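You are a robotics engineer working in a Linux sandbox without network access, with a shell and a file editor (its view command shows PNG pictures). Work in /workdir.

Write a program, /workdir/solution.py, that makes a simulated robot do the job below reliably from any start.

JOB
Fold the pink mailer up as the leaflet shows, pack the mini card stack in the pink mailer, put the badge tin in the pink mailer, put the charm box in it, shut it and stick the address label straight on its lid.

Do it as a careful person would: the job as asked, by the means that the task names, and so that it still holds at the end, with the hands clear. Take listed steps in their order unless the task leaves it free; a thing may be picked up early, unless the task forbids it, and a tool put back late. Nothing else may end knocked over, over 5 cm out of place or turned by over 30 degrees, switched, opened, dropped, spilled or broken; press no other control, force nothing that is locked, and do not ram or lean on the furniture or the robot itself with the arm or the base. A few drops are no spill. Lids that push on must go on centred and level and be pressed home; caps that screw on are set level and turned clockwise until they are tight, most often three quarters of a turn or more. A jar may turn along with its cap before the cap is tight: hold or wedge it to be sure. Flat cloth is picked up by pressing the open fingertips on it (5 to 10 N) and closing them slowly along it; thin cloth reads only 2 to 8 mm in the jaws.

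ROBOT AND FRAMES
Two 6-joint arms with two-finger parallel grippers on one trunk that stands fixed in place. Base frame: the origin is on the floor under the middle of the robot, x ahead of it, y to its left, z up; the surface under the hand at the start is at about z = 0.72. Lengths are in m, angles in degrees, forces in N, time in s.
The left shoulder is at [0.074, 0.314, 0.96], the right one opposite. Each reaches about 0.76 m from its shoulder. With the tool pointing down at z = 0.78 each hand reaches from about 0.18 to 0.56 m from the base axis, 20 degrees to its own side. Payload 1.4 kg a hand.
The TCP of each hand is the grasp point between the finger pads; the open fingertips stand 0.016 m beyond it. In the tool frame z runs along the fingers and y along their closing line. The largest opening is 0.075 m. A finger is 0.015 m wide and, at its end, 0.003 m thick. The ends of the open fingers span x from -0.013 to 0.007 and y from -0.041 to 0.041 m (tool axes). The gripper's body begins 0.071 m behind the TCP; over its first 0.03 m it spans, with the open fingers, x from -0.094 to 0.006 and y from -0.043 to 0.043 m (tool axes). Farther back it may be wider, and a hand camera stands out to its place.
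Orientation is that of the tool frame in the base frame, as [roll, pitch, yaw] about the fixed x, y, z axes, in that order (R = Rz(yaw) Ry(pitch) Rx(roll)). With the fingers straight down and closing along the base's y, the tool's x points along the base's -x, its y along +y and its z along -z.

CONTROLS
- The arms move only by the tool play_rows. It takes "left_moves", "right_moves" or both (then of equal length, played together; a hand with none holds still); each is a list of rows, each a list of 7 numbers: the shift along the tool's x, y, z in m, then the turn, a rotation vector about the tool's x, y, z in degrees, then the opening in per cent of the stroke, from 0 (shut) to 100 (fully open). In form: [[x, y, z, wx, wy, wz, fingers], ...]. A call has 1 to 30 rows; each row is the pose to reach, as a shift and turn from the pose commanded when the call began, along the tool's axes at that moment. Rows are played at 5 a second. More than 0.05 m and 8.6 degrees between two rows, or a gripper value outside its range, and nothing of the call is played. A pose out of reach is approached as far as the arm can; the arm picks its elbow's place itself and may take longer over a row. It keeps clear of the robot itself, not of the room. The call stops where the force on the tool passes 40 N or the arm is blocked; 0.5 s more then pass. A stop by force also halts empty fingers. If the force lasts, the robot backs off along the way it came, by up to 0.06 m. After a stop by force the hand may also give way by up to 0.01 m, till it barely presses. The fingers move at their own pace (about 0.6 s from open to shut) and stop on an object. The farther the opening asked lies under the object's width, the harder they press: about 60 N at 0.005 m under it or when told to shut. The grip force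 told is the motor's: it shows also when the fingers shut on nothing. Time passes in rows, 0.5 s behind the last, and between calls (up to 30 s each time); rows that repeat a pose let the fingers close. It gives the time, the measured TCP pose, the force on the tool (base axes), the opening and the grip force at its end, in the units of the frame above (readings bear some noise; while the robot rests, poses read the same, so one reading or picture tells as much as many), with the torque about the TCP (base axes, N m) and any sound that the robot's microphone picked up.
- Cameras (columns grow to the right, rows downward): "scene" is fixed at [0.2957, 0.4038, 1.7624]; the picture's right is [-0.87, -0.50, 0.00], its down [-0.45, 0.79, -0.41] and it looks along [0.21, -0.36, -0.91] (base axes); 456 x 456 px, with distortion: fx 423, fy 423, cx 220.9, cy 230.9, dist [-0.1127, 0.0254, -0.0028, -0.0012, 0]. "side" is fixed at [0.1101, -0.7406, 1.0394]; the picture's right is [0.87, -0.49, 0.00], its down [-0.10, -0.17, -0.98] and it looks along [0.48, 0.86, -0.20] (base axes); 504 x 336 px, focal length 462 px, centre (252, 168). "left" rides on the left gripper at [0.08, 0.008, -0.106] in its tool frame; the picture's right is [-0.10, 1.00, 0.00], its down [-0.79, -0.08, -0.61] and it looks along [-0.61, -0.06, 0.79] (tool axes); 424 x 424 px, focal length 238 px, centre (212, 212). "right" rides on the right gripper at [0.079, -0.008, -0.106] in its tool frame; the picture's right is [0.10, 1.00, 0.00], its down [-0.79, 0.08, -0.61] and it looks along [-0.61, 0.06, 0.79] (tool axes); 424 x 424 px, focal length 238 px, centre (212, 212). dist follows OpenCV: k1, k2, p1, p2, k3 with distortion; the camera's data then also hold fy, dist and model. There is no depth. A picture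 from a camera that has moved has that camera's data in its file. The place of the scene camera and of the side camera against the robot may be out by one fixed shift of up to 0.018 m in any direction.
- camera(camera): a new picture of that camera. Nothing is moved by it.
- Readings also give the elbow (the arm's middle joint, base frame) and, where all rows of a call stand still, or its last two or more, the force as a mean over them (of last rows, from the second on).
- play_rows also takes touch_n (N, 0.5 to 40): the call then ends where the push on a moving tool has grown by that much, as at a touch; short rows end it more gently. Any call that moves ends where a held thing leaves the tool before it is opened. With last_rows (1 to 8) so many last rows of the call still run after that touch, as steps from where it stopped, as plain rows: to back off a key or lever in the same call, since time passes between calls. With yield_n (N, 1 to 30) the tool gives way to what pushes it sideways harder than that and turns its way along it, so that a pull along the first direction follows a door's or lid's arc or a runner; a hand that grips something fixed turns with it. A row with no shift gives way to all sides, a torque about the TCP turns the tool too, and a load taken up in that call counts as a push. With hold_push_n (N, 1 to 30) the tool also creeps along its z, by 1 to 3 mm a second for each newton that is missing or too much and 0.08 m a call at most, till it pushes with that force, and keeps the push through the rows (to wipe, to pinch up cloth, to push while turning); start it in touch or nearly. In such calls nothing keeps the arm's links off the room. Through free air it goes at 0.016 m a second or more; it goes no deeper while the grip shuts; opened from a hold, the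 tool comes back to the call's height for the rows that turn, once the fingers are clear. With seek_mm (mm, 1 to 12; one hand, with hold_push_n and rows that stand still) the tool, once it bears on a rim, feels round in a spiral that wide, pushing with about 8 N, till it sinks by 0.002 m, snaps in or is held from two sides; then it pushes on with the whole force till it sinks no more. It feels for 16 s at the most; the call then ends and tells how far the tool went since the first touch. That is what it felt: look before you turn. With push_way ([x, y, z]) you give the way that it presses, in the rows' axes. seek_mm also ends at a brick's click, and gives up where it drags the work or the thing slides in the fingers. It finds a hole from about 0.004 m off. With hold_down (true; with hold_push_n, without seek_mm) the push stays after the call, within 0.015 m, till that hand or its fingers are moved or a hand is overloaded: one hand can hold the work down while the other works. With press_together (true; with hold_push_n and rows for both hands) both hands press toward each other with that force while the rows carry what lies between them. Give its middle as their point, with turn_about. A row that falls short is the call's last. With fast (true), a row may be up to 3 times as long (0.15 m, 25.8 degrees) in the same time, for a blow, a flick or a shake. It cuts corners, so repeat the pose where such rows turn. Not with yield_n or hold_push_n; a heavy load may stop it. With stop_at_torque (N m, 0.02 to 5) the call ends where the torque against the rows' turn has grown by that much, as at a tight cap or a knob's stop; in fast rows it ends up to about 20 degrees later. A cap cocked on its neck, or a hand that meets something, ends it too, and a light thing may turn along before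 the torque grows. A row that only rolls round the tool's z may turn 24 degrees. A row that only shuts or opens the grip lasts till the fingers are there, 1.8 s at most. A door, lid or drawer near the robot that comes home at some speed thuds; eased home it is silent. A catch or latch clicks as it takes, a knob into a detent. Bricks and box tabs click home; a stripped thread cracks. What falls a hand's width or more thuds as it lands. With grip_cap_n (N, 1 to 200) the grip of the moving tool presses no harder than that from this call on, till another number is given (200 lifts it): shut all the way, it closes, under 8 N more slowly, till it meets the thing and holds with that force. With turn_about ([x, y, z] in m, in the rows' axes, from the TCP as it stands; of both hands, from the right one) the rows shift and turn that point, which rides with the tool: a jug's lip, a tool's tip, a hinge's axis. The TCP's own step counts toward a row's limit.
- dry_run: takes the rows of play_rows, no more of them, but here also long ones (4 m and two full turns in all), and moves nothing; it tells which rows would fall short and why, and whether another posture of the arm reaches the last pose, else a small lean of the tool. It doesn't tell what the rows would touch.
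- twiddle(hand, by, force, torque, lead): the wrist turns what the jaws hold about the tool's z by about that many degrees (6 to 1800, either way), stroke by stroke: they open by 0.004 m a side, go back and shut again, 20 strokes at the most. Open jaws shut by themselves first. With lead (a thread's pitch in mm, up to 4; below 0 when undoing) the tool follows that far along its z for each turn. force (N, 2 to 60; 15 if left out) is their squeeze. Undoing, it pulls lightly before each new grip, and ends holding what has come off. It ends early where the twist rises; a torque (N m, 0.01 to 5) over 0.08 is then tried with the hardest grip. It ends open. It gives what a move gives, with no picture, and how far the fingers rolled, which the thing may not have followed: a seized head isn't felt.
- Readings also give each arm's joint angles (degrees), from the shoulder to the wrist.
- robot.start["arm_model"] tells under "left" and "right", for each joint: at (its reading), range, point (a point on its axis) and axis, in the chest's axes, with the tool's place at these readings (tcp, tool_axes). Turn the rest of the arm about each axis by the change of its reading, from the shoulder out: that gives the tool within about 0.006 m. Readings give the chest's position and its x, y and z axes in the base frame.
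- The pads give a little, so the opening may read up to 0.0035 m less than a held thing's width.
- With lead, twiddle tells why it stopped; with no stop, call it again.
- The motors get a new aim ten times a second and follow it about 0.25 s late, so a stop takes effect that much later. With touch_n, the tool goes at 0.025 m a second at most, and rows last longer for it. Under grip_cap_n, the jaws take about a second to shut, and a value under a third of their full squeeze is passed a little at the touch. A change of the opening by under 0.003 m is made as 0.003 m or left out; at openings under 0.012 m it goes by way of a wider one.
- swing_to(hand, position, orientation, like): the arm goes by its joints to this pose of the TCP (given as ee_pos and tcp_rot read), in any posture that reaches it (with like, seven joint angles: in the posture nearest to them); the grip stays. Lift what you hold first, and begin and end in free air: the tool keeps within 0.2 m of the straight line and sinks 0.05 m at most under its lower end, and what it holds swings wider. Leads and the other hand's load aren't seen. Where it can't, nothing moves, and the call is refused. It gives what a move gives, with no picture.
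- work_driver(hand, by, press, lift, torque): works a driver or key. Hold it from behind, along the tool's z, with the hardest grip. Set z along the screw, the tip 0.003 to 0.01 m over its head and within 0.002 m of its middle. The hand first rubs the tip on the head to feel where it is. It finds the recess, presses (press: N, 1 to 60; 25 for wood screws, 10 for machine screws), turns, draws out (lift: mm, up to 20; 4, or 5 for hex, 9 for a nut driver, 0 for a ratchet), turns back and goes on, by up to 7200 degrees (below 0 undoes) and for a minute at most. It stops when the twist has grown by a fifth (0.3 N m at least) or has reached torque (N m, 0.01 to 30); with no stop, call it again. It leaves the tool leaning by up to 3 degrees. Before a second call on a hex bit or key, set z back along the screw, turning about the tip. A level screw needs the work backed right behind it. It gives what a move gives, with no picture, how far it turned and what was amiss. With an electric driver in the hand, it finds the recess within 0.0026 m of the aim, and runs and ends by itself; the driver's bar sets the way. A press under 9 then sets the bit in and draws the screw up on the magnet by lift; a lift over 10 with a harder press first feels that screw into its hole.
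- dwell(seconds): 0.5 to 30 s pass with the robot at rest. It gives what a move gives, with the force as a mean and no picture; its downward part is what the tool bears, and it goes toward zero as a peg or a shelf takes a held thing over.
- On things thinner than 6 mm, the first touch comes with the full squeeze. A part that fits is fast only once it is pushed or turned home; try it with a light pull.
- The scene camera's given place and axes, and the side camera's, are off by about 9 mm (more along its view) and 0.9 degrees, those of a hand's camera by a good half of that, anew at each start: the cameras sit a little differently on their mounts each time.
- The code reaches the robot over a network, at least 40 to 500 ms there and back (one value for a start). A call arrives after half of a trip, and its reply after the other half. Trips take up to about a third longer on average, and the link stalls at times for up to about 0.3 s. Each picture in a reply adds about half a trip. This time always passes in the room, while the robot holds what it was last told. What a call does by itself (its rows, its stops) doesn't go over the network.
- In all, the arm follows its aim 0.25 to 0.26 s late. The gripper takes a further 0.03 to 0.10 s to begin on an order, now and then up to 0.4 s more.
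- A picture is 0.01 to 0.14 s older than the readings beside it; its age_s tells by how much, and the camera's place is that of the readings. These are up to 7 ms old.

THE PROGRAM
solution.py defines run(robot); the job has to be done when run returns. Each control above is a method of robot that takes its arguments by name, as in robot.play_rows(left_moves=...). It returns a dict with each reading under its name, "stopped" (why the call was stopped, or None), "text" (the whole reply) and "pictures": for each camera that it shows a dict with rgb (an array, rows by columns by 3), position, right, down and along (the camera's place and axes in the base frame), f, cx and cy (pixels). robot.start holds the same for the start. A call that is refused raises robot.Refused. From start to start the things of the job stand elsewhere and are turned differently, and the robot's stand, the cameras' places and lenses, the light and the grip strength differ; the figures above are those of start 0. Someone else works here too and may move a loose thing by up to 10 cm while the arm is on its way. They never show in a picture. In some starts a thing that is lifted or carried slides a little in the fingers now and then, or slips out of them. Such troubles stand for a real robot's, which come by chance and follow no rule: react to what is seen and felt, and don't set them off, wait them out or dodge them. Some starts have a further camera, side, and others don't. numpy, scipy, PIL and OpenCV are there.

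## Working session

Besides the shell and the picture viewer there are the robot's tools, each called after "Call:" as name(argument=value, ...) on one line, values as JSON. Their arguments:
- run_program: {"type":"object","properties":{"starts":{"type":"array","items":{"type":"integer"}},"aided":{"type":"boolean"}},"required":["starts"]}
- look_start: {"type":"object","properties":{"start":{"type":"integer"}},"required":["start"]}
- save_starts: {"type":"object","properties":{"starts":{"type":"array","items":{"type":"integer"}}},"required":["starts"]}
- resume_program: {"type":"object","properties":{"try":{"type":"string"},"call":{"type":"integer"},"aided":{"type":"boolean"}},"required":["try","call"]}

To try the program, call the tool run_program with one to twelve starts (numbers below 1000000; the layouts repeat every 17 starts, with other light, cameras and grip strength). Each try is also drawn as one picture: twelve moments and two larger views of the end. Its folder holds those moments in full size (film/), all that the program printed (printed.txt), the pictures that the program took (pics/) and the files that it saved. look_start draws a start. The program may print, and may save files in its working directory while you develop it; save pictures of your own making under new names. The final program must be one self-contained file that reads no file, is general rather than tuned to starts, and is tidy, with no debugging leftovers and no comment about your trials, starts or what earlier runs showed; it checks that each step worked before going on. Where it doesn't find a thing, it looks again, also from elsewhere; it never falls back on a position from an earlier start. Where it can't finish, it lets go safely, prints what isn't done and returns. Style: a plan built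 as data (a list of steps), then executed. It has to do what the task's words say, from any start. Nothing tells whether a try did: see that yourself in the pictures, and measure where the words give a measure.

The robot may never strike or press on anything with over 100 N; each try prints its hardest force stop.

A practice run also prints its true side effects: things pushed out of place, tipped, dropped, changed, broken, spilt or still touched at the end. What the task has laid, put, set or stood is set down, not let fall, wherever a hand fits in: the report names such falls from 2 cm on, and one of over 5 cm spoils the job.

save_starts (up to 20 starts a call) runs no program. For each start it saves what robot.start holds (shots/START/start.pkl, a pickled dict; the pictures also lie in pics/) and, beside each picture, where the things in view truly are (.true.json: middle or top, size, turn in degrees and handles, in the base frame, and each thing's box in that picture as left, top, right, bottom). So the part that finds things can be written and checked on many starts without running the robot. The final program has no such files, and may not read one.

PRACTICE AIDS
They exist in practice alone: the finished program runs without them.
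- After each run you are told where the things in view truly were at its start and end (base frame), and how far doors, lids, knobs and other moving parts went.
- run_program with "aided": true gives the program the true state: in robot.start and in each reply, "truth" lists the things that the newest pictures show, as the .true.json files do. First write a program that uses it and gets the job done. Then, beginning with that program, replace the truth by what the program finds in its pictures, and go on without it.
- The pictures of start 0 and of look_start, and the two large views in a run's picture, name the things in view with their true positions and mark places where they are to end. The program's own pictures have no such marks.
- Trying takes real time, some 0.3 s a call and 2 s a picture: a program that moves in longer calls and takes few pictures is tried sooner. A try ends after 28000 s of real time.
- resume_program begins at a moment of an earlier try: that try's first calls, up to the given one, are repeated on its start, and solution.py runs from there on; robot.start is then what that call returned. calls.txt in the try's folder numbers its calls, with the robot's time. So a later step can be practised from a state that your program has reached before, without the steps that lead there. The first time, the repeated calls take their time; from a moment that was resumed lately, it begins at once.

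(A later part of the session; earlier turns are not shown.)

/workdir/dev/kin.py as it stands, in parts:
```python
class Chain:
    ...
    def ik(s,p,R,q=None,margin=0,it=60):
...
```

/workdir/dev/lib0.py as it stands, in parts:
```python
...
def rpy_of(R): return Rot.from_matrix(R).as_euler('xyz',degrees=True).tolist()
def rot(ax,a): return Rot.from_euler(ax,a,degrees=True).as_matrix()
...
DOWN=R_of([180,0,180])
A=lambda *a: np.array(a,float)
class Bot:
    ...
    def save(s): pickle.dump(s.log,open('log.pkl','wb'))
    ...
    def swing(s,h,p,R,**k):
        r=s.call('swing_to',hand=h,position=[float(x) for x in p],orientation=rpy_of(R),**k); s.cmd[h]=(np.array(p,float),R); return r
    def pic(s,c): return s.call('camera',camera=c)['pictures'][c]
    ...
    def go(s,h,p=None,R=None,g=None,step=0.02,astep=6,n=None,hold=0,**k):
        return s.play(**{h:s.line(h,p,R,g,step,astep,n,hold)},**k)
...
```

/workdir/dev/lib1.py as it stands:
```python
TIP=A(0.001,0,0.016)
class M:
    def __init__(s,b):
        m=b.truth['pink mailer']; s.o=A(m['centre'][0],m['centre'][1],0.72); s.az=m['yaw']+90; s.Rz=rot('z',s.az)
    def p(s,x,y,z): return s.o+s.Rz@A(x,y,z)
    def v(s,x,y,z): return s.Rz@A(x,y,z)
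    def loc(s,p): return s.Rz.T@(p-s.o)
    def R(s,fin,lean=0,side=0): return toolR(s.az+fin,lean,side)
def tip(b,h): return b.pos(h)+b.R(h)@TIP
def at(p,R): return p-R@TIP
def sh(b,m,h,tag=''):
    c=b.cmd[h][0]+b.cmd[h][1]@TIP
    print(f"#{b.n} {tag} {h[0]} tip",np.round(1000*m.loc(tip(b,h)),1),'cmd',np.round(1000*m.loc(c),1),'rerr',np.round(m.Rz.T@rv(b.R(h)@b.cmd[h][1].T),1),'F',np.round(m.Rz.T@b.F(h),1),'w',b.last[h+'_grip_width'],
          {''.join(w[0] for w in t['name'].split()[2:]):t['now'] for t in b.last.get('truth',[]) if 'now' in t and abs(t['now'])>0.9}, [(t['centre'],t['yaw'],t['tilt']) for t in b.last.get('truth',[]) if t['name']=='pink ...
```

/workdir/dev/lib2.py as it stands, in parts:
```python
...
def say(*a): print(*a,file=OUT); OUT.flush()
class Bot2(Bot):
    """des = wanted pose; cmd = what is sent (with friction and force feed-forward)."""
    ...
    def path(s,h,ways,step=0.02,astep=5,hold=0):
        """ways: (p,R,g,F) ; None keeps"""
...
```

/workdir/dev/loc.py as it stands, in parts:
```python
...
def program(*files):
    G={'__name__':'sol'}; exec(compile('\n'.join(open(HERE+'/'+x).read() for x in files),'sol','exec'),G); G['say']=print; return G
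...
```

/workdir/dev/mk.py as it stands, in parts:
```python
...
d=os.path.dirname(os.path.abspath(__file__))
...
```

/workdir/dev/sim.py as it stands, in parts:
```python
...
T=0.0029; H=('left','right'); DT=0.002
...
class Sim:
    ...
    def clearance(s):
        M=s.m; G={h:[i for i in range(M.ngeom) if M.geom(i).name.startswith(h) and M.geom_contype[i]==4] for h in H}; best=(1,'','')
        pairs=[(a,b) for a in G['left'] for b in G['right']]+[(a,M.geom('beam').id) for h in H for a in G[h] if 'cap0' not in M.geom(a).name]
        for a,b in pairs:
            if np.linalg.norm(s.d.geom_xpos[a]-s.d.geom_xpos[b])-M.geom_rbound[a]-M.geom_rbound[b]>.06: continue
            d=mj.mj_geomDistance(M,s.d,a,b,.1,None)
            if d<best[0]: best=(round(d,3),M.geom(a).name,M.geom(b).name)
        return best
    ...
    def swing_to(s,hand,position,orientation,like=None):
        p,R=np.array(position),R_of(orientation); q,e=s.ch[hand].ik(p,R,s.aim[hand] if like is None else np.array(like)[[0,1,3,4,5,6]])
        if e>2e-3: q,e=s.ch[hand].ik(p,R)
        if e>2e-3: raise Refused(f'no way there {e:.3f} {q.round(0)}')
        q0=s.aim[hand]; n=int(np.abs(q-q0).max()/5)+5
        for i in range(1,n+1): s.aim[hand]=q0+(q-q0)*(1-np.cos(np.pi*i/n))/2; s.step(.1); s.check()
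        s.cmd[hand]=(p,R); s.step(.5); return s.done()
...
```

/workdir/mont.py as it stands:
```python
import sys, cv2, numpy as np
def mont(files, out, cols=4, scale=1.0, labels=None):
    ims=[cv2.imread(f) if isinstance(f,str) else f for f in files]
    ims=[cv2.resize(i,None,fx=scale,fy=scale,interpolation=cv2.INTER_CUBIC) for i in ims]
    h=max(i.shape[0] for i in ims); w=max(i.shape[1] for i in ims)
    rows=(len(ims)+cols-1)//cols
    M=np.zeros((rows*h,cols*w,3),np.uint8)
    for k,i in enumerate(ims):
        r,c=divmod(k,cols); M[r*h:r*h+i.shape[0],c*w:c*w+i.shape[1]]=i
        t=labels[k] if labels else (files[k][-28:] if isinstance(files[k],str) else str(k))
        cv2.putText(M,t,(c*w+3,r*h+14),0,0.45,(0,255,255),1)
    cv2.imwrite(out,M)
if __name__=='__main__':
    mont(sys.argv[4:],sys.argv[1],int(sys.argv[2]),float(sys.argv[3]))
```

```bash
cd /workdir; cat dev/sim.py
```

```text
"""Local stand-in for the robot: my own rough model, for trying paths before the real simulator."""
import numpy as np, mujoco as mj, pickle, json, glob, cv2, sys, os, copy
from scipy.spatial.transform import Rotation as Rot
from scipy.spatial import ConvexHull
HERE=os.path.dirname(os.path.abspath(__file__))
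exec(open(HERE+'/lib0.py').read().split('class Bot')[0]); exec(open(HERE+'/kin.py').read())
KP=np.array([80,80,80,20,20,20.]); KV=np.array([5,5,5,1.5,1.5,1.5]); DEAD=np.array([.27,.68,.42,.4,.5,.4])
T=0.0029; H=('left','right'); DT=0.002
f=lambda v:' '.join('%.6g'%x for x in np.ravel(v))
def quat(R): return f(np.roll(Rot.from_matrix(R).as_quat(),1))
def truth_of(s):
    D={}
    for p in glob.glob(f'{HERE}/../shots/{s}/pics/*.true.json'):
        d=json.load(open(p))
        for t in (d if isinstance(d,list) else d.get('things',d)): D[t['name']]=t
    return D
def rect(a0,a1,w): return [(a0,-w),(a1,-w),(a1,w),(a0,w)]
# name: parent, hinge place in parent (u,v), turn of u axis, outline (u out from hinge, v along it) in mm, hinge length
def panels():
    P={'base':(None,(0,0),0,rect(-51.5,51.5,88.2),0)}
    P['front wall']=('base',(-51.5,0),180,rect(0,62.5,84.9),170)
    P['back wall']=('base',(51.5,0),0,rect(0,63.3,84.9),170)
    P['lid']=('back wall',(63.3,0),0,rect(0,99.8,77.3),154)
    P['tuck flap']=('lid',(99.8,0),0,[(0,-74),(38,-74),(50,-69),(55,-57),(55,57),(50,69),(38,74),(0,74)],148)
    for n,s in(('left',1),('right',-1)):
        ear=[(0,2.5),(41,2.5),(44.8,6),(44.8,46),(22,59.5),(0,59.5)]
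        P[n+' front ear']=('front wall',(0,-s*84.9),-s*90,[(u,s*v) for u,v in ear],58)
        P[n+' back ear']=('back wall',(0,s*84.9),s*90,[(u,-s*v) for u,v in ear],58)
        P[n+' outer wall']=('base',(0,s*88.25),s*90,rect(0,63,51.5),103)
        P[n+' wall top']=(n+' outer wall',(63,0),0,rect(0,7,49),100)
        P[n+' inner wall']=(n+' wall top',(7,0),0,rect(0,61,48),96)
        P[n+' lid wing']=('lid',(0,s*77.3),s*90,[(u,-s*v) for u,v in[(0,3),(18,14),(33,32),(43,52),(46.5,68),(44,78),(0,96)]],93)
    return P
PAN=panels()
def finger(sg):
    a=[(x,sg*y,0.016-h) for h,x,y in[(0,-.005,0),(0,.007,0),(0,-.005,.003),(0,.007,.003),(.041,-.031,0),(.041,-.031,.006),(.041,.007,0),(.041,.007,.0145)]]
    b=[(x,sg*y,0.016-h) for h,x,y in[(.041,-.031,0),(.041,-.031,.006),(.041,.007,0),(.041,.007,.0145),(.06,-.084,0),(.06,-.084,.005),(.07,-.094,0),(.07,-.094,.006),(.07,.007,0),(.07,.007,.022)]]
    return a,b
def hands_model(ch,h):
    """Capsules (link index, a, b, radius) in the model's reference posture."""
    p=ch.pt; t=lambda *v: ch.tcp+ch.R0@A(*v); up=np.cross(ch.ax[2],p[3]-p[2]); up/=np.linalg.norm(up); up*=np.sign(up[2]); cy=.008 if h=='left' else -.008
    return [(1,p[1],p[2],.036),(2,p[2]+0.03*up,p[3],.033),(3,p[3]-.012*ch.ax[3],p[3]+.012*ch.ax[3],.033),(3,p[4]-.012*ch.ax[4],p[4]+.01*ch.ax[4],.031),(4,t(-.044,0,-.2),t(-.044,0,-.15),.03),(5,t(-.044,0,-.15),t(-.044,0,-.105),.03),(5,t(-.02,cy,-.125),t(.07,cy,-.112),.005),(5,t(.08,cy,-.106),t(.088,cy,-.115),.014)]
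class Refused(Exception): pass
class Sim:
    Refused=Refused
    def __init__(s,layout=6,pose=None,err=0,seed=0,mu_table=0.6,mu_card=0.4,mu_finger=1.0,items=True):
        s.S0=S=pickle.load(open(f'{HERE}/../shots/{layout}/start.pkl','rb')); s.T0=TR=truth_of(layout); s.rng=np.random.default_rng(seed)
        s.ch={h:Chain(S['arm_model'][h],np.array(S['chest position'])) for h in H}
        m=TR['pink mailer']; x,y,az=pose or (m['centre'][0],m['centre'][1],m['yaw']+90)
        meshes=[]; s.col={}
        def mesh(n,v): meshes.append(f'<mesh name="{n}" vertex="{f(v)}"/>'); return n
        def body(n):
            par,(u,v),tn,poly,L=PAN[n]; k=n.replace(' ','_')
            g=mesh(k,[(a/1e3,b/1e3,z) for a,b in poly for z in(-T/2,T/2)])
            kids=''.join(body(c) for c in PAN if PAN[c][0]==n)
            geo=f'<geom name="{k}" class="card" type="mesh" mesh="{g}"/>'
            if len(poly)==4: geo=f'<geom name="{k}" class="card" type="box" pos="{(poly[0][0]+poly[1][0])/2e3} 0 0" size="{(poly[1][0]-poly[0][0])/2e3} {poly[2][1]/1e3} {T/2}"/>'
            if par is None: return f'<body name="{k}" pos="{x} {y} {0.72+T/2}" euler="0 0 {az}"><freejoint name="box"/>{geo}{kids}</body>'
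            K=0.0017*57.3*L/100
            return f'<body name="{k}" pos="{u/1e3} {v/1e3} 0" euler="0 0 {tn}"><joint name="{k}" axis="0 -1 0" range="-30 174" stiffness="{K}" damping="{K*0.02}" frictionloss="{K/57.3}" armature="1e-5" solreffriction="0.004 1" solimpfriction="0.99 0.999 0.001"/>{geo}{kids}</body>'
        arms=''; act=''; eq=''
        for h in H:
            ch=s.ch[h]; caps=hands_model(ch,h); o=''; prev=np.zeros(3)
            for i in range(6):
                o+=f'<body name="{h}{i}" pos="{f(ch.pt[i]-prev)}" gravcomp="1"><inertial pos="{f((ch.pt[min(i+1,5)]-ch.pt[i])/2)}" mass="{[.2,1.3,.9,.45,.35,.4][i]}" diaginertia=".002 .002 .002"/><joint name="{h}{i}" axis="{f(ch.ax[i])}" armature="{.032 if i<3 else .004}" frictionloss="{KP[i]*np.radians(DEAD[i])}" solimpfriction="0.99 0.999 0.001" solreffriction="0.004 1"/>'
                for j,(k,a,b,r) in enumerate(caps):
                    if k==i: o+=f'<geom name="{h}_cap{j}" class="arm" type="capsule" fromto="{f(a-ch.pt[i])} {f(b-ch.pt[i])}" size="{r}"/>'
                prev=ch.pt[i]; act+=f'<position joint="{h}{i}" kp="{KP[i]}" kv="{KV[i]}"/>'
            o+=f'<body name="{h}_tool" pos="{f(ch.tcp-prev)}" quat="{quat(ch.R0)}" gravcomp="1"><inertial pos="-.04 0 -.08" mass=".1" diaginertia="1e-4 1e-4 1e-4"/><geom name="{h}_rail" class="arm" type="mesh" mesh="{mesh(h+"rail",[(a,b,c) for a in(-.094,.006) for b in(-.043,.043) for c in(-.054,-.084)])}"/>'
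            for sg in(1,-1):
                o+=f'<body name="{h}_f{sg}" gravcomp="1"><inertial pos="0 0 -.03" mass=".07" diaginertia="5e-5 5e-5 5e-5"/><joint name="{h}_f{sg}" type="slide" axis="0 {sg} 0" range="0 .0375" armature=".5"/>'+''.join(f'<geom name="{h}_f{sg}_{j}" class="arm" type="mesh" mesh="{mesh(f"{h}f{sg}{j}",v)}"/>' for j,v in enumerate(finger(sg)))+'</body>'
            arms+=o+'</body>'*7
            eq+=f'<joint joint1="{h}_f1" joint2="{h}_f-1" solref=".004 1" solimp=".99 .999 .001"/>'
        for h in H: act+=f'<position name="{h}g" joint="{h}_f1" kp="48000" kv="400" forcerange="-120 120"/>'
        room='<geom name="table" class="room" type="box" pos=".65 0 .7" size=".6 .9 .02" rgba=".72 .6 .42 1"/><geom name="beam" class="room" type="box" pos=".055 0 .85" size=".11 .4 .025" rgba=".2 .2 .2 1"/>'
        if 'address label' in TR:
            l=TR['address label']; room+=f'<body pos="{f(l["centre"][:2])} .757" euler="0 0 {l["yaw"]+90}"><geom name="feeder" class="room" type="box" pos=".04 0 0" size=".055 .05 .037" rgba=".2 .22 .25 1"/><geom name="label" class="room" type="box" pos="0 0 .038" size=".039 .027 .0005" rgba="1 1 1 1"/></body>'
        s.items=[]
        for n,c in(('mini card stack','.9 .9 .85'),('badge tin','.9 .75 .1'),('charm box','.4 .2 .6')):
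            if items and n in TR:
                t=TR[n]; z=np.array(t['size'])/2; s.items.append(n)
                g=f'type="cylinder" size="{z[0]} {z[2]}"' if 'tin' in n else f'type="box" size="{f(z)}"'
                room+=f'<geom class="room" type="box" pos="{f(t["centre"][:2])} .723" euler="0 0 {t["yaw"]}" size=".055 .05 .003" rgba=".15 .25 .45 1"/><body name="{n}" pos="{f(t["centre"])}" euler="0 0 {t["yaw"]}"><freejoint/><geom name="{n}" {g} mass=".04" contype="2" conaffinity="7" friction="{mu_card}" rgba="{c} 1"/></body>'
        xml=f'''<mujoco><option timestep="{DT}" integrator="implicitfast" cone="elliptic" impratio="20"><flag multiccd="enable"/></option>
        <default><geom solref=".004 1" solimp=".98 .999 .0005" condim="3"/>
        <default class="card"><geom density="110" contype="2" conaffinity="7" friction="{mu_card}" rgba=".88 .6 .7 1"/></default>
        <default class="room"><geom contype="1" conaffinity="6" friction="{mu_table}"/></default>
        <default class="arm"><geom contype="4" conaffinity="3" friction="{mu_finger} .005" condim="4" mass="0" rgba=".25 .25 .27 1"/></default></default>
        <worldbody>{room}{body('base')}{arms}</worldbody><asset>{''.join(meshes)}</asset><equality>{eq}</equality><actuator>{act}</actuator></mujoco>'''
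        s.m=M=mj.MjModel.from_xml_string(xml); s.d=D=mj.MjData(M)
        s.hn=[n for n in PAN if n!='base']; s.hq=np.array([M.joint(n.replace(' ','_')).qposadr[0] for n in s.hn]); s.rest=np.zeros(len(s.hn))
        s.qa={h:np.array([M.joint(f'{h}{i}').qposadr[0] for i in range(6)]) for h in H}
        s.off={h:s.rng.normal(size=6)*err*A(.3,.4,.6,1.2,1.2,1.5) for h in H}
        s.aim={h:s.ch[h].at.copy() for h in H}; s.flt={h:s.aim[h].copy() for h in H}; s.cmd={h:s.ch[h].fk(s.aim[h]) for h in H}; s.g={h:100. for h in H}; s.gf=dict(s.g); s.cap={h:60 for h in H}
        for h in H:
            D.qpos[s.qa[h]]=np.radians(s.off[h])
            for sg in(1,-1): D.joint(f'{h}_f{sg}').qpos=.0375
        s.latched=set(); s.hits={}; s.n=0; s.film=[]; s.filming=0; s.near={}; s.verbose=True; s.polys=None
        s.cams={c:{k:v for k,v in S['pictures'][c].items() if k!='rgb'} for c in('scene','side') if c in S['pictures']}
        s.step(0.1); s.start=s.reply(); s.start['arm_model']=S['arm_model']
    # state
    def snap(s): return pickle.dumps(({k:getattr(s,k) for k in('rest','aim','flt','cmd','g','gf','cap','latched','n')},s.d.qpos.copy(),s.d.qvel.copy(),s.d.time))
    def load(s,b):
        k,q,v,t=pickle.loads(b); s.__dict__.update(k); s.d.qpos[:]=q; s.d.qvel[:]=v; s.d.time=t; s.m.qpos_spring[s.hq]=np.radians(s.rest); mj.mj_forward(s.m,s.d); s.step(.02); s.start=s.reply(); s.start['arm_model']=s.S0['arm_model']
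    def set(s,**a):
        for n,v in a.items():
            i=[''.join(w[0] for w in x.split()) for x in s.hn].index(n); s.rest[i]=v; s.d.qpos[s.hq[i]]=np.radians(v)
        s.m.qpos_spring[s.hq]=np.radians(s.rest); mj.mj_forward(s.m,s.d)
    def q(s,h): return np.degrees(s.d.qpos[s.qa[h]])+s.ch[h].at-s.off[h]
    def ang(s): return dict(zip(s.hn,np.degrees(s.d.qpos[s.hq])))
    def step(s,t):
        M,D=s.m,s.d
        for _ in range(int(round(t/.02))):
            for k,h in enumerate(H):
                s.flt[h]+=(s.aim[h]-s.flt[h])*.12; D.ctrl[6*k:6*k+6]=np.radians(s.flt[h]-s.ch[h].at+s.off[h])
                s.gf[h]+=np.clip(s.g[h]-s.gf[h],-3.4,3.4); D.ctrl[12+k]=s.gf[h]*.000375-(.003 if s.gf[h]<.5 else 0); M.actuator_forcerange[12+k,0]=-2*s.cap[h]
            th=np.degrees(D.qpos[s.hq]); r=s.rest
            r[:]=np.maximum(r,np.where(th>7,.5*(th-7),-99)); r+=np.maximum(0,np.where(th>7,.68*(th-7),-99)-r)*.02/11; r[:]=np.minimum(r,th+21)
            for n in('left','right'):
                i=[s.hn.index(n+x) for x in(' outer wall',' wall top',' inner wall')]
                if n not in s.latched and abs(th[i[0]]-90)<8 and th[i].sum()>266: s.latched.add(n); s.sound='click'
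                if n in s.latched: r[i]=90
            M.qpos_spring[s.hq]=np.radians(r); mj.mj_step(M,D,10)
            for g1,g2 in D.contact.geom[:D.ncon]:
                if M.geom_contype[g1]==4 or M.geom_contype[g2]==4:
                    a,b=(g1,g2) if M.geom_contype[g1]==4 else (g2,g1); s.hits[(M.geom(a).name,M.geom(b).name or 'mat')]=1
            if s.filming and int(D.time/s.filming+1e-6)!=int((D.time-.02)/s.filming+1e-6): s.film.append(s.view())
    def wrench(s,h):
        J=s.ch[h].fk(s.q(h),True)[2]; return -np.linalg.lstsq(J.T,KP*np.radians(s.flt[h]-s.q(h)),rcond=1e-3)[0]
    def clearance(s):
        M=s.m; G={h:[i for i in range(M.ngeom) if M.geom(i).name.startswith(h) and M.geom_contype[i]==4] for h in H}; best=(1,'','')
        pairs=[(a,b) for a in G['left'] for b in G['right']]+[(a,M.geom('beam').id) for h in H for a in G[h] if 'cap0' not in M.geom(a).name]
        for a,b in pairs:
            if np.linalg.norm(s.d.geom_xpos[a]-s.d.geom_xpos[b])-M.geom_rbound[a]-M.geom_rbound[b]>.06: continue
            d=mj.mj_geomDistance(M,s.d,a,b,.1,None)
            if d<best[0]: best=(round(d,3),M.geom(a).name,M.geom(b).name)
        return best
    def truth(s):
        D=s.d; o=[]
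        for n,k in[('pink mailer','base')]+[(n,n) for n in s.items]:
            b=D.body(k); R=b.xmat.reshape(3,3); o.append({'name':n,'centre':b.xpos.round(4).tolist(),'yaw':round(np.degrees(np.arctan2(R[1,0],R[0,0]))-(90 if k=='base' else 0),1),'tilt':round(np.degrees(np.arccos(min(1,R[2,2]))),1),'size':s.T0[n]['size']})
        for n,a in s.ang().items():
            b=D.body(n.replace(' ','_')); o.append({'name':'pink mailer '+n,'now':round(a,1),'pivot':b.xpos.round(4).tolist(),'axis':(-b.xmat.reshape(3,3)[:,1]).round(3).tolist(),'centre':b.xipos.round(4).tolist()})
        if 'address label' in s.T0: o.append(s.T0['address label'])
        return o
    def reply(s,stopped=None):
        r={'stopped':stopped,'text':'','time_s':round(s.d.time,1),'pictures':{},'truth':s.truth(),'chest position':s.S0['chest position'],'chest axes':s.S0['chest axes']}
        for k,h in enumerate(H):
            q=s.q(h); p,R=s.ch[h].fk(q); w=s.wrench(h)+s.rng.normal(size=6)*A(.5,.5,.5,.02,.02,.02)
            r.update({h+'_ee_pos':p.round(4).tolist(),h+'_tcp_rot':np.round(rpy_of(R),1).tolist(),h+'_contact_force':w[:3].round(1).tolist(),h+'_wrist_torque':w[3:].round(2).tolist(),h+'_grip_width':round(2*s.d.joint(h+'_f1').qpos[0],4),h+'_finger_force':round(abs(s.d.actuator_force[12+k])/2,1),h+'_joint angles':np.insert(q,2,0).round(1).tolist()})
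        if s.__dict__.pop('sound',None): r['sound']='a click'
        return r
    def done(s,stopped=None):
        s.n+=1; return s.reply(stopped)
    def note(s,*a):
        if s.verbose: print('   [sim #%d]'%(s.n+1),*a)
    def check(s):
        c=s.clearance()
        if c[0]<s.near.get('d',1): s.near={'d':c[0],'who':c[1:],'call':s.n+1}
    def play_rows(s,left_moves=None,right_moves=None,fast=False,grip_cap_n=None,touch_n=None):
        rows={h:np.array(v,float) for h,v in zip(H,(left_moves,right_moves)) if v}; n=len(next(iter(rows.values()))); lim=3 if fast else 1
        for h,v in rows.items():
            w=np.vstack([np.zeros(7),v]); dr=[np.degrees((Rot.from_rotvec(np.radians(a[3:6])).inv()*Rot.from_rotvec(np.radians(b[3:6]))).magnitude()) for a,b in zip(w,w[1:])]
            if len(v)!=n or n>30 or np.linalg.norm(np.diff(w[:,:3],axis=0),axis=1).max()>.05*lim or max(dr)>8.6*lim or v[:,6].min()<0 or v[:,6].max()>100: raise Refused('bad rows')
            if grip_cap_n: s.cap[h]=min(60,grip_cap_n)
        s.step(.2); c0=dict(s.cmd); F0={h:s.wrench(h)[:3] for h in rows}; stopped=None; short=None
        for i in range(n):
            qs={}
            for h,v in rows.items():
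                p=c0[h][0]+c0[h][1]@v[i,:3]; R=c0[h][1]@fromrv(v[i,3:6]); q,e=s.ch[h].ik(p,R,s.aim[h])
                if e>3e-3 and not short: short=f'{h} row {i+1} short {e:.3f} q {q.round(0)}'; s.note(short)
                qs[h]=(s.aim[h],q); s.cmd[h]=(p,R); s.g[h]=v[i,6]
            for a in(.5,1):
                for h,(q0,q1) in qs.items(): s.aim[h]=q0+a*(q1-q0)
                s.step(.1)
                for h in rows:
                    if np.linalg.norm(s.wrench(h)[:3])>40 or touch_n and np.linalg.norm(s.wrench(h)[:3]-F0[h])>touch_n: stopped='force on '+h
                if stopped: break
            s.check()
            if stopped:
                for h in rows: s.aim[h]=s.q(h); s.cmd[h]=s.ch[h].fk(s.aim[h])
                break
        s.step(.5); r=s.done(stopped)
        if short: r['fell short']=short
        return r
    def swing_to(s,hand,position,orientation,like=None):
        p,R=np.array(position),R_of(orientation); q,e=s.ch[hand].ik(p,R,s.aim[hand] if like is None else np.array(like)[[0,1,3,4,5,6]])
        if e>2e-3: q,e=s.ch[hand].ik(p,R)
        if e>2e-3: raise Refused(f'no way there {e:.3f} {q.round(0)}')
        q0=s.aim[hand]; n=int(np.abs(q-q0).max()/5)+5
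        for i in range(1,n+1): s.aim[hand]=q0+(q-q0)*(1-np.cos(np.pi*i/n))/2; s.step(.1); s.check()
        s.cmd[hand]=(p,R); s.step(.5); return s.done()
    def dwell(s,seconds): s.step(seconds); return s.done()
    def cam(s,c,true=True):
        if c not in H: return s.cams[c]
        sg=1 if c=='left' else -1; b=s.d.body(c+'_tool'); p,R=(b.xpos,b.xmat.reshape(3,3)) if true else s.ch[c].fk(s.q(c))
        z=A(-.607,-.06*sg,.792); z/=np.linalg.norm(z); x=A(-.1*sg,1,0); x-=z*(x@z); x/=np.linalg.norm(x)
        return dict(position=p+R@A(.0795,.008*sg,-.106),right=R@x,down=R@np.cross(z,x),along=R@z,f=238,cx=212,cy=212)
    def camera(s,camera):
        s.step(.2); r=s.done()
        if getattr(s,'render',False):
            size={'scene':(456,456),'side':(504,336)}.get(camera,(424,424)); r['pictures'][camera]=dict(s.cam(camera,False),rgb=s.draw(s.cam(camera),size,skip=camera+'_cap'))
        else: r['pictures'][camera]=s.cam(camera,False)
        return r
    # drawing
    def shapes(s):
        M=s.m; s.polys=[]
        for i in range(M.ngeom):
            z=M.geom_size[i]; t=M.geom_type[i]; ring=lambda r,h,n=10:[(r*np.cos(a),r*np.sin(a),h) for a in np.arange(n)*2*np.pi/n]
            if t==6: v=np.array([(a,b,c) for a in(-1,1) for b in(-1,1) for c in(-1,1)])*z
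            elif t==5: v=np.array(ring(z[0],z[1],20)+ring(z[0],-z[1],20))
            elif t==3: v=np.array(ring(z[0],z[1]+z[0]*.3,8)+ring(z[0],-z[1]-z[0]*.3,8)+ring(z[0]*.5,z[1]+z[0],8)+ring(z[0]*.5,-z[1]-z[0],8))
            else: k=M.geom_dataid[i]; v=M.mesh_vert[M.mesh_vertadr[k]:][:M.mesh_vertnum[k]].astype(float)
            F=[]
            for e in np.unique(ConvexHull(v).equations.round(4),axis=0):
                w=v[np.abs(v@e[:3]+e[3])<1e-4]
                if len(w)<3: continue
                c=w-w.mean(0); a=c[0]/np.linalg.norm(c[0]); F.append((e[:3],w[np.argsort(np.arctan2(c@np.cross(e[:3],a),c@a))]))
            s.polys.append(F)
    def draw(s,c,size,skip='zzz',edges=False):
        if s.polys is None: s.shapes()
        W,Hh=size; im=np.full((Hh,W,3),90,'uint8'); zb=np.zeros((Hh,W),'float32'); C=np.array([c['right'],c['down'],c['along']],float); o=np.array(c['position'])
        for i,F in enumerate(s.polys):
            nm=s.m.geom(i).name
            if nm.startswith(skip) or(edges and(nm=='beam' or nm[-4:] in('cap0','cap1'))): continue
            R=s.d.geom_xmat[i].reshape(3,3); t=C@(s.d.geom_xpos[i]-o); CR=C@R; col=s.m.geom_rgba[i,:3]*255
            if edges and s.m.geom_contype[i]==4: col=A(90,120,170) if nm.startswith('left') else A(90,160,110)
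            for nrm,w in F:
                v=w@CR.T+t; n=CR@nrm; d=n@v[0]
                if d>=-1e-6 or v[:,2].max()<.02: continue
                if v[:,2].min()<.02:
                    u=[]
                    for a,b in zip(v,np.roll(v,-1,0)):
                        if a[2]>=.02: u.append(a)
                        if(a[2]<.02)!=(b[2]<.02): u.append(a+(b-a)*(.02-a[2])/(b[2]-a[2]))
                    v=np.array(u)
                uv=v[:,:2]/v[:,2:]*c['f']+(c['cx'],c['cy']); x0,y0=np.clip(np.floor(uv.min(0)),0,size).astype(int); x1,y1=np.clip(np.ceil(uv.max(0))+1,0,size).astype(int)
                if x1<=x0 or y1<=y0: continue
                mk=np.zeros((y1-y0,x1-x0),'uint8'); pts=np.round((uv-(x0,y0))*16).astype('int32'); cv2.fillConvexPoly(mk,pts,1,8,4)
                if edges or s.m.geom_contype[i]==2: cv2.polylines(mk,[pts],True,2,1,8,4)
                iz=np.clip(((np.arange(x0,x1)-c['cx'])[None]*n[0]/c['f']+(np.arange(y0,y1)-c['cy'])[:,None]*n[1]/c['f']+n[2])/d,1/v[:,2].max(),1/v[:,2].min())
                k=(mk>0)&(iz>zb[y0:y1,x0:x1]); zb[y0:y1,x0:x1][k]=iz[k]; sh=col*(.72+.28*((R@nrm)@A(-.35,-.3,.88)))
                im[y0:y1,x0:x1][k]=sh; im[y0:y1,x0:x1][k&(mk==2)]=sh*(.5 if edges else .9)
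        return im
    eye=(-150,35,.62); focus=(0,0,.06); vsize=(330,270)
    def view(s,eye=None,focus=None):
        az,el,dist=eye or s.eye; z=-(rot('z',az)@rot('y',-el))[:,0]; x=np.cross(z,A(0,0,1)); x/=np.linalg.norm(x); b=s.d.body('base').xpos
        t=A(b[0],b[1],.72)+(focus or s.focus); W,Hh=s.vsize
        im=s.draw(dict(position=t-dist*z,right=x,down=np.cross(z,x),along=z,f=W*1.5,cx=W/2,cy=Hh/2),s.vsize,edges=True)
        cv2.putText(im,'#%d %.1fs'%(s.n+1,s.d.time),(3,12),0,.4,(255,255,0)); return im
    def sheet(s,path,ims=None,cols=4,most=16):
        ims=ims or s.film
        if len(ims)>most: ims=[ims[int(round(i))] for i in np.linspace(0,len(ims)-1,most)]
        ims=list(ims)+[ims[0]*0]*(-len(ims)%cols); cv2.imwrite(path,np.vstack([np.hstack(ims[i:i+cols]) for i in range(0,len(ims),cols)])[...,::-1])
if __name__=='__main__':
    import time
    s=Sim(6); t=time.time(); s.dwell(2); print(time.time()-t, sum(s.m.body(n.replace(' ','_')).mass[0] for n in PAN))
    a=s.view((-150,50,.9)); s.set(fw=90,bw=90,rfe=90,rbe=90,lfe=80,lbe=70,row=90,rwt=90,riw=90,low=30,lwt=30,liw=30,rlw=90,llw=90,tf=100); s.step(.5); t=time.time()
    s.sheet(HERE+'/../v/a.png',[a,s.view(),s.view((-90,10,.9)),s.view((180,85,.6))]); print(time.time()-t, {k:round(v) for k,v in s.ang().items()})
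```

```bash
cd /workdir; cat dev/e12.py; echo ------; cat dev/e13.py; echo -----; cat dev/loc.py; cat dev/arm.py | cut -c1-300; cat dev/top.py; python3 mont.py v/a.png 2 1.5 start0/pics/000_scene.png start0/pics/000_side.png start0/pics/000_left.png start0/pics/000_right.png
```

```text
def run(robot):
    b=Bot2(robot); t0=time.time(); m=M(b)
    import os; say(os.getcwd())
    key=robot.start['pictures']['scene']['position'][0]
    var={0.2367:'A',0.2869:'B'}.get(round(key,4),'C'); say(var)
    H,W='left','right'
    RL=m.R(60,-20,0)
    hy=0.07 if var=='B' else 0.135
    if var!='B': RL=m.R(0,0,0)
    b.swing(H,at(m.p(0.0,hy,0.03),RL),RL)
    b.mv(H,(at(m.p(0.0,hy,0.008),RL),RL,60 if var=='B' else 20),step=0.008)
    b.mv(H,(at(m.p(0.0,hy,-0.003),RL),RL),(None,None,None,(0,0,-18)),step=0.004); say('hold',m.loc(tip(b,H)),b.F(H))
    off=A(0.007,0,0.016)
    U=A(0,-1,0); V=A(1,0,0); v=-0.02; hinge=0.088; L=0.132
    def pr(tag,cam=False):
        if cam or not any('right outer' in t['name'] for t in b.last.get('truth',[])): b.pic('side'); tag+='*'
        t=m.loc(b.pos(W)+b.R(W)@off); F=m.Rz.T@b.F(W); mm=b.truth['pink mailer']
        say(f"#{b.n} t{b.last['time_s']} {tag} u{1000*(t@U-hinge):.1f} z{1000*t[2]:.1f} F{F@U:.1f},{F[2]:.1f}",mm['centre'],mm['tilt'],{''.join(w[0] for w in n.split()):t['now'] for n,t in b.truth.items() if 'now' in t and abs(t['now'])>0.25})
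        return t@U-hinge,t[2]
    def P(u,z,lean,fi=0,fd=0,fin=-75):
        R=m.R(fin,lean); return (m.p(*(U*(hinge+u)+V*v+A(0,0,z)))-R@off,R,0,m.v(*(-U*fi+A(0,0,-fd))))
    p,R,_,_=P(L+0.022,0.03,6); b.swing(W,p,R)
    b.mv(W,P(L+0.022,0.008,6),step=0.008); b.mv(W,P(L+0.018,-0.008,6),step=0.004); _,z0=pr('down')
    b.mv(W,P(L+0.016,z0,6,2,2),P(L-0.014,z0,6,2,2),step=0.008); ue,z1=pr('in')
    b.mv(W,P(ue,z1+0.002,6,4,0),P(ue,z1+0.008,6,4,0),P(ue+0.012,z1+0.007,6),step=0.005); pr('flick')
    b.mv(W,P(ue+0.012,z1,0,0,1),P(ue-0.003,z1,0,3,1),step=0.005); pr('in2')
    b.mv(W,P(ue-0.002,z1+0.012,-10,3,0),P(ue-0.008,z1+0.030,-30,2,0),step=0.006); pr('up',1)
    du=ue-L
    if var=='B':
        b.mv(W,P(du+0.09,z0+0.042,-30),P(du+0.03,z0+0.042,-20,fin=-60),P(du+0.0,z0+0.042,-10,fin=-50),step=0.012); pr('90')
        for hold in (0,5,10,20,30,60,60):
            while hold>0: b.call('dwell',seconds=min(30,hold)); hold-=30
            pr('held'); b.mv(W,P(du+0.06,z0+0.03,-20,fin=-60),step=0.03); pr('rel')
            b.mv(W,P(du+0.0,z0+0.042,-10,fin=-50),step=0.03)
    else:
        if var=='C': b.mv(H,(at(m.p(0.0,hy,0.06),RL),RL,None,(0,0,0))); pr('free',1)
        for u,z in ((0.115,0.04),(0.11,0.055),(0.10,0.07),(0.09,0.085),(0.075,0.10)):
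            b.mv(W,P(du+u,z0+z,-40),step=0.01); b.pic('scene'); b.pic('left'); pr('lift',1)
        b.mv(W,P(du+0.15,z0+0.02,-30),step=0.012); b.pic('scene'); pr('off',1)
    print('real',time.time()-t0)
------
def run(robot):
    b=Bot2(robot); t0=time.time(); m=M(b)
    import os; st=int(os.getcwd().split('start')[-1])
    roll,lean={6:(8,0),23:(14,0),40:(20,0),57:(14,20)}[st]; say(roll,lean)
    H,W='left','right'
    RL=m.R(30,-10,0)
    b.swing(H,at(m.p(0.025,0.04,0.03),RL),RL)
    b.mv(H,(at(m.p(0.025,0.04,0.010),RL),RL,100),step=0.008)
    b.mv(H,(at(m.p(0.025,0.04,-0.003),RL),RL),(None,None,None,(0,0,-20)),step=0.004); say('hold',m.loc(tip(b,H)),b.F(H))
    off=A(-0.005 if lean<0 else 0.007 if lean>0 else 0.001,0.0375,0.016)
    U=A(-1,0,0); V=A(0,1,0); hinge=0.0515; L=0.062
    def pr(tag,cam=False):
        if cam or not any('front wall' in t['name'] for t in b.last.get('truth',[])): b.pic('side'); tag+='*'
        t=m.loc(b.pos(W)+b.R(W)@off); F=m.Rz.T@b.F(W); mm=b.truth['pink mailer']
        say(f"#{b.n} {tag} u{1000*(t@U-hinge):.1f} v{1000*t@V:.0f} z{1000*t[2]:.1f} F{F@U:.1f},{F[2]:.1f}",mm['yaw'],b.truth['front wall']['now'])
        return t@U-hinge,t[2]
    def P(u,v,z,fi=0,fd=0,rl=roll):
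        R=m.R(90,lean,-rl); return (m.p(*(U*(hinge+u)+V*v+A(0,0,z)))-R@off,R,100,m.v(*(-U*fi+A(0,0,-fd))))
    v0,v1=-0.035,-0.07
    p,R,_,_=P(L+0.014,v0,0.03); b.swing(W,p,R)
    b.mv(W,P(L+0.014,v0,0.008),step=0.008); b.mv(W,P(L+0.014,v0,-0.007),step=0.004); _,z0=pr('down')
    for f in (1,2.5,4):
        b.mv(W,P(L+0.010,v0,z0,0,2),P(L,v1,z0,f,2),step=0.008); pr('in f%g'%f)
        for v in (v0,v1,v0):
            b.mv(W,P(L,v,z0,f,2),step=0.008); pr('slide')
        a=b.truth['front wall']['now']
        if a>3: break
        b.mv(W,P(L+0.014,v0,z0+0.004),P(L+0.014,v0,z0,0,2),step=0.008)
    else:
        b.pic('right'); return
    for rl in (roll+8,roll+16):
        for v in (v1,v0):
            b.mv(W,P(L-0.004,v,z0+0.001,f,1,rl),step=0.008); pr('roll%d'%rl)
    b.pic('right'); b.pic('side')
-----
"""python3 dev/loc.py layout file... : run concatenated dev files on the local stand-in."""
import sys,os; sys.path.insert(0,os.path.dirname(__file__))
from sim import *
def program(*files):
    G={'__name__':'sol'}; exec(compile('\n'.join(open(HERE+'/'+x).read() for x in files),'sol','exec'),G); G['say']=print; return G
def report(s): print('near',s.near,'\nhits',sorted(set((a.split('_')[0][0]+a.split('_')[1],b) for a,b in s.hits if not(a.split('_')[1][0]=='f' and b.replace('_',' ') in list(PAN)+['table']))))
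if __name__=='__main__':
    os.makedirs('/tmp/l_start%s'%sys.argv[1],exist_ok=True); os.chdir('/tmp/l_start%s'%sys.argv[1])
    s=Sim(int(sys.argv[1])%17); G=program(*sys.argv[2:]); s.filming=1
    try: G['run'](s)
    finally: report(s); s.sheet(HERE+'/../v/a.png')
ARM={'left': {'at': [-43.98, 4.13, 0.0, 93.81, 81.39, 90.69, -43.9], 'range': [[-148.0, 173.0], [-88.0, 118.0], [0.0, 0.0], [2.0, 175.0], [-88.0, 88.0], [2.0, 178.0], [-118.0, 118.0]], 'point': [[0.06, 0.3, -0.0409], [0.0744, 0.3139, 0.0], [0.0744, 0.3139, 0.0], [0.0881, 0.3271, 0.2633], [0.2687, 0.
import numpy as np,cv2,pickle,json
def project(c,P):
    d=np.asarray(P,float)-np.array(c['position']); z=d@np.array(c['along']); x=d@np.array(c['right'])/z; y=d@np.array(c['down'])/z
    if c.get('dist') is not None:
        k1,k2,p1,p2,k3=c['dist']; r=x*x+y*y; g=1+r*(k1+r*(k2+r*k3)); x,y=x*g+2*p1*x*y+p2*(r+2*x*x),y*g+p1*(r+2*y*y)+2*p2*x*y
    return np.stack([c['cx']+c['f']*x,c['cy']+c.get('fy',c['f'])*y],-1)
def top(c,z=0.72,res=0.003,X=(0.1,0.9),Y=(-0.65,0.65)):
    xs=np.arange(X[1],X[0],-res); ys=np.arange(Y[1],Y[0],-res)
    P=np.stack(np.broadcast_arrays(xs[:,None],ys[None,:],z),-1)
    uv=project(c,P).astype('float32')
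    return cv2.remap(np.ascontiguousarray(c['rgb']).astype('uint8'),uv[...,0],uv[...,1],cv2.INTER_LINEAR)
if __name__=='__main__':
    ims=[]
    for s in range(17):
        S=pickle.load(open(f'shots/{s}/start.pkl','rb')); im=top(S['pictures']['scene'],res=0.0035)[...,::-1].copy()
        for x in (0.2,0.4,0.6,0.8):
            for y in (-0.4,-0.2,0,0.2,0.4): cv2.drawMarker(im,(int((0.65-y)/0.0035),int((0.9-x)/0.0035)),(0,255,0),0,5)
        cv2.putText(im,str(s),(5,20),0,0.7,(0,255,255),2); ims.append(im)
    ims+=[ims[0]*0]*3
    cv2.imwrite('v/a.png',np.vstack([np.hstack(ims[i:i+4]) for i in range(0,20,4)]))
```

View /workdir/v/a.png

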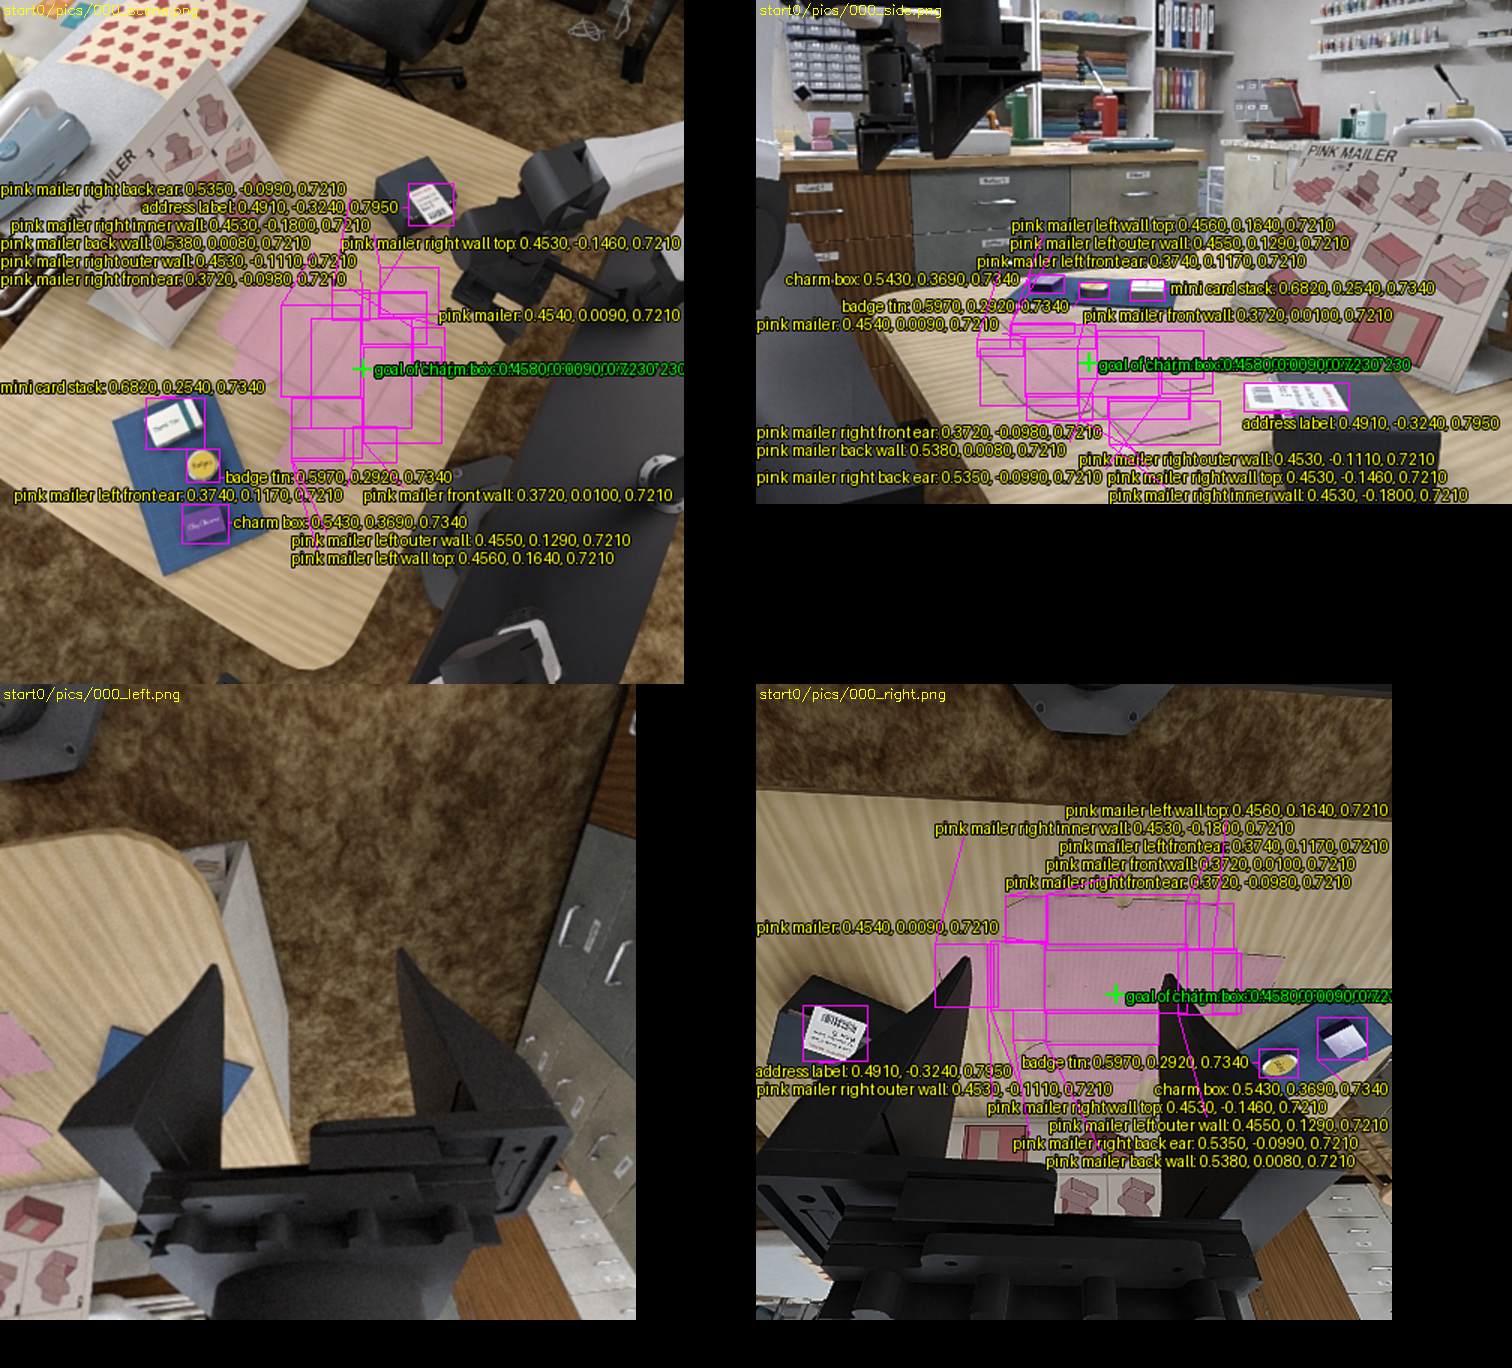

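```bash
cd /workdir
cat > dev/lib3.py <<'E'
def aimR(fin, toward=0, lean=0):
    """Tool upright with the fin at azimuth `fin`, then the fingers tipped by `lean` toward azimuth `toward`."""
    return rot('z',toward)@rot('y',-lean)@rot('z',fin-toward)@DOWN
PARK={'left':(A(0.26,0.42,0.93),aimR(0)),'right':(A(0.26,-0.42,0.93),aimR(0))}
E
cat > dev/t7.py <<'E'
import sys,os; sys.path.insert(0,'dev')
from loc import *
os.chdir('/tmp'); G=program('lib0.py','kin.py','lib1.py','lib2.py','lib3.py'); aimR=G['aimR']
s=Sim(6); rng=np.random.default_rng(1); C=A(.40,.035,.72)
for h in H: s.swing_to(h,G['PARK'][h][0],rpy_of(G['PARK'][h][1]))
out={}
for h in H:
    sg=1 if h=='left' else -1; L=[]; ch=s.ch[h]; keep=s.d.qpos.copy()
    while len(L)<16:
        p=C+A(rng.uniform(-.12,.15),sg*rng.uniform(-.08,.2),rng.uniform(.07,.16)); fin,tw,ln=rng.uniform(-170,100)*sg,rng.uniform(-130,40)*sg,rng.choice([0,15,30,45])
        R=aimR(fin,tw,ln); q,e=ch.ik(p,R,margin=4)
        if e>1e-3: continue
        cam=p+R@A(.08,0,-.106); d=R.T@(C-cam); d/=np.linalg.norm(d)
        if d@A(-.35,0,.94)<np.cos(np.radians(28)): continue
        s.d.qpos[s.qa[h]]=np.radians(q-ch.at); mj.mj_forward(s.m,s.d)
        if s.clearance()[0]<.05: continue
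        L.append((q,np.r_[p,fin,tw,ln].round(3).tolist()))
    s.d.qpos[:]=keep; L.sort(key=lambda t:t[0][5]); out[h]=[x[1] for x in L]; print(h); print(np.array([x[0] for x in L]).round(0))
open('/workdir/dev/e14.py','w').write('POSES=%r\n'%out+'''
def run(robot):
    b=Bot2(robot)
    for h in('left','right'): b.swing(h,*PARK[h])
    b.pic('scene')
    for h in('left','right'):
        for v in POSES[h]:
            try: b.swing(h,A(*v[:3]),aimR(*v[3:]))
            except robot.Refused as e: say('refused',h,v); continue
            b.pic(h)
        b.swing(h,*PARK[h]); b.go(h,g=0,hold=3); b.pic(h); b.go(h,g=50,hold=3); b.pic(h)
    b.save()
''')
E
python3 dev/t7.py && python3 dev/loc.py 6 lib0.py kin.py lib1.py lib2.py lib3.py e14.py; python3 dev/mk.py lib0.py kin.py lib1.py lib2.py lib3.py e14.py; cat dev/mk.py
```

```text
left
[[ 40.  16. 122.  14.  79. -79.]
 [ 34.  17. 124.  -5.  77. -49.]
 [ 48.  39.  89.  51.  90. -37.]
 [ 13.  52.  80.  39.  46. -21.]
 [ 36.  41.  78.  61.  90. -11.]
 [ 25.  11. 120.  42.  77.  16.]
 [ 34.  39.  95.  46.  90.  35.]
 [ -2.  58.  77.  55.  46.  41.]
 [ -5.  42. 115.  39.  47.  42.]
 [ 11.  68.  40.  74.  60.  44.]
 [ 36.  47.  76.  57.  90.  68.]
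 [  1.  -9. 149.  19.  68.  72.]
 [-11.  39. 117.  22.  45.  75.]
 [ 20.   4. 134.  35.  77.  76.]
 [  8.  33. 130.   8.  46. 111.]
 [ 24.  13. 118.  49.  90. 114.]]
right
[[ 61.  55.  60.  55. 118. -97.]
 [ 41.  45.  71.  51.  83. -73.]
 [ 49.  40.  95.  23.  68. -69.]
 [ 42.  24. 101.  43.  80. -55.]
 [ 60.  47.  72.  66. 120. -54.]
 [ 42.  14. 132.  10.  72. -53.]
 [ 44.  49.  60.  71.  90. -40.]
 [ 67.  23. 119.  17. 131. -32.]
 [ 37.  15. 138. -18.  85. -28.]
 [ 16.  28. 116.  35.  60. -17.]
 [ 65.  41.  85.  43. 118.  -3.]
 [ 40.  53.  66.  47.  84.   2.]
 [ 17.  37.  88.  58.  75.   5.]
 [ 42.  65.  43.  57.  90.   6.]
 [  4.  66.  48.  74.  46.  18.]
 [ 42.  23. 119.  24.  86. 109.]]
near {'d': 0.0, 'who': ('left_rail', 'beam'), 'call': 28} 
hits []
import sys,os
d=os.path.dirname(os.path.abspath(__file__))
open(d+'/../solution.py','w').write('\n\n'.join(open(os.path.join(d,f)).read() for f in sys.argv[1:]))
```

```bash
cd /workdir; sed -i 's/A(0.26,0.42,0.93)/A(0.32,0.40,0.95)/; s/A(0.26,-0.42,0.93)/A(0.32,-0.40,0.95)/' dev/lib3.py; python3 dev/loc.py 6 lib0.py kin.py lib1.py lib2.py lib3.py e14.py; python3 dev/mk.py lib0.py kin.py lib1.py lib2.py lib3.py e14.py
```

```text
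near {'d': 0.0, 'who': ('left_f1_0', 'beam'), 'call': 30} 
hits []
```

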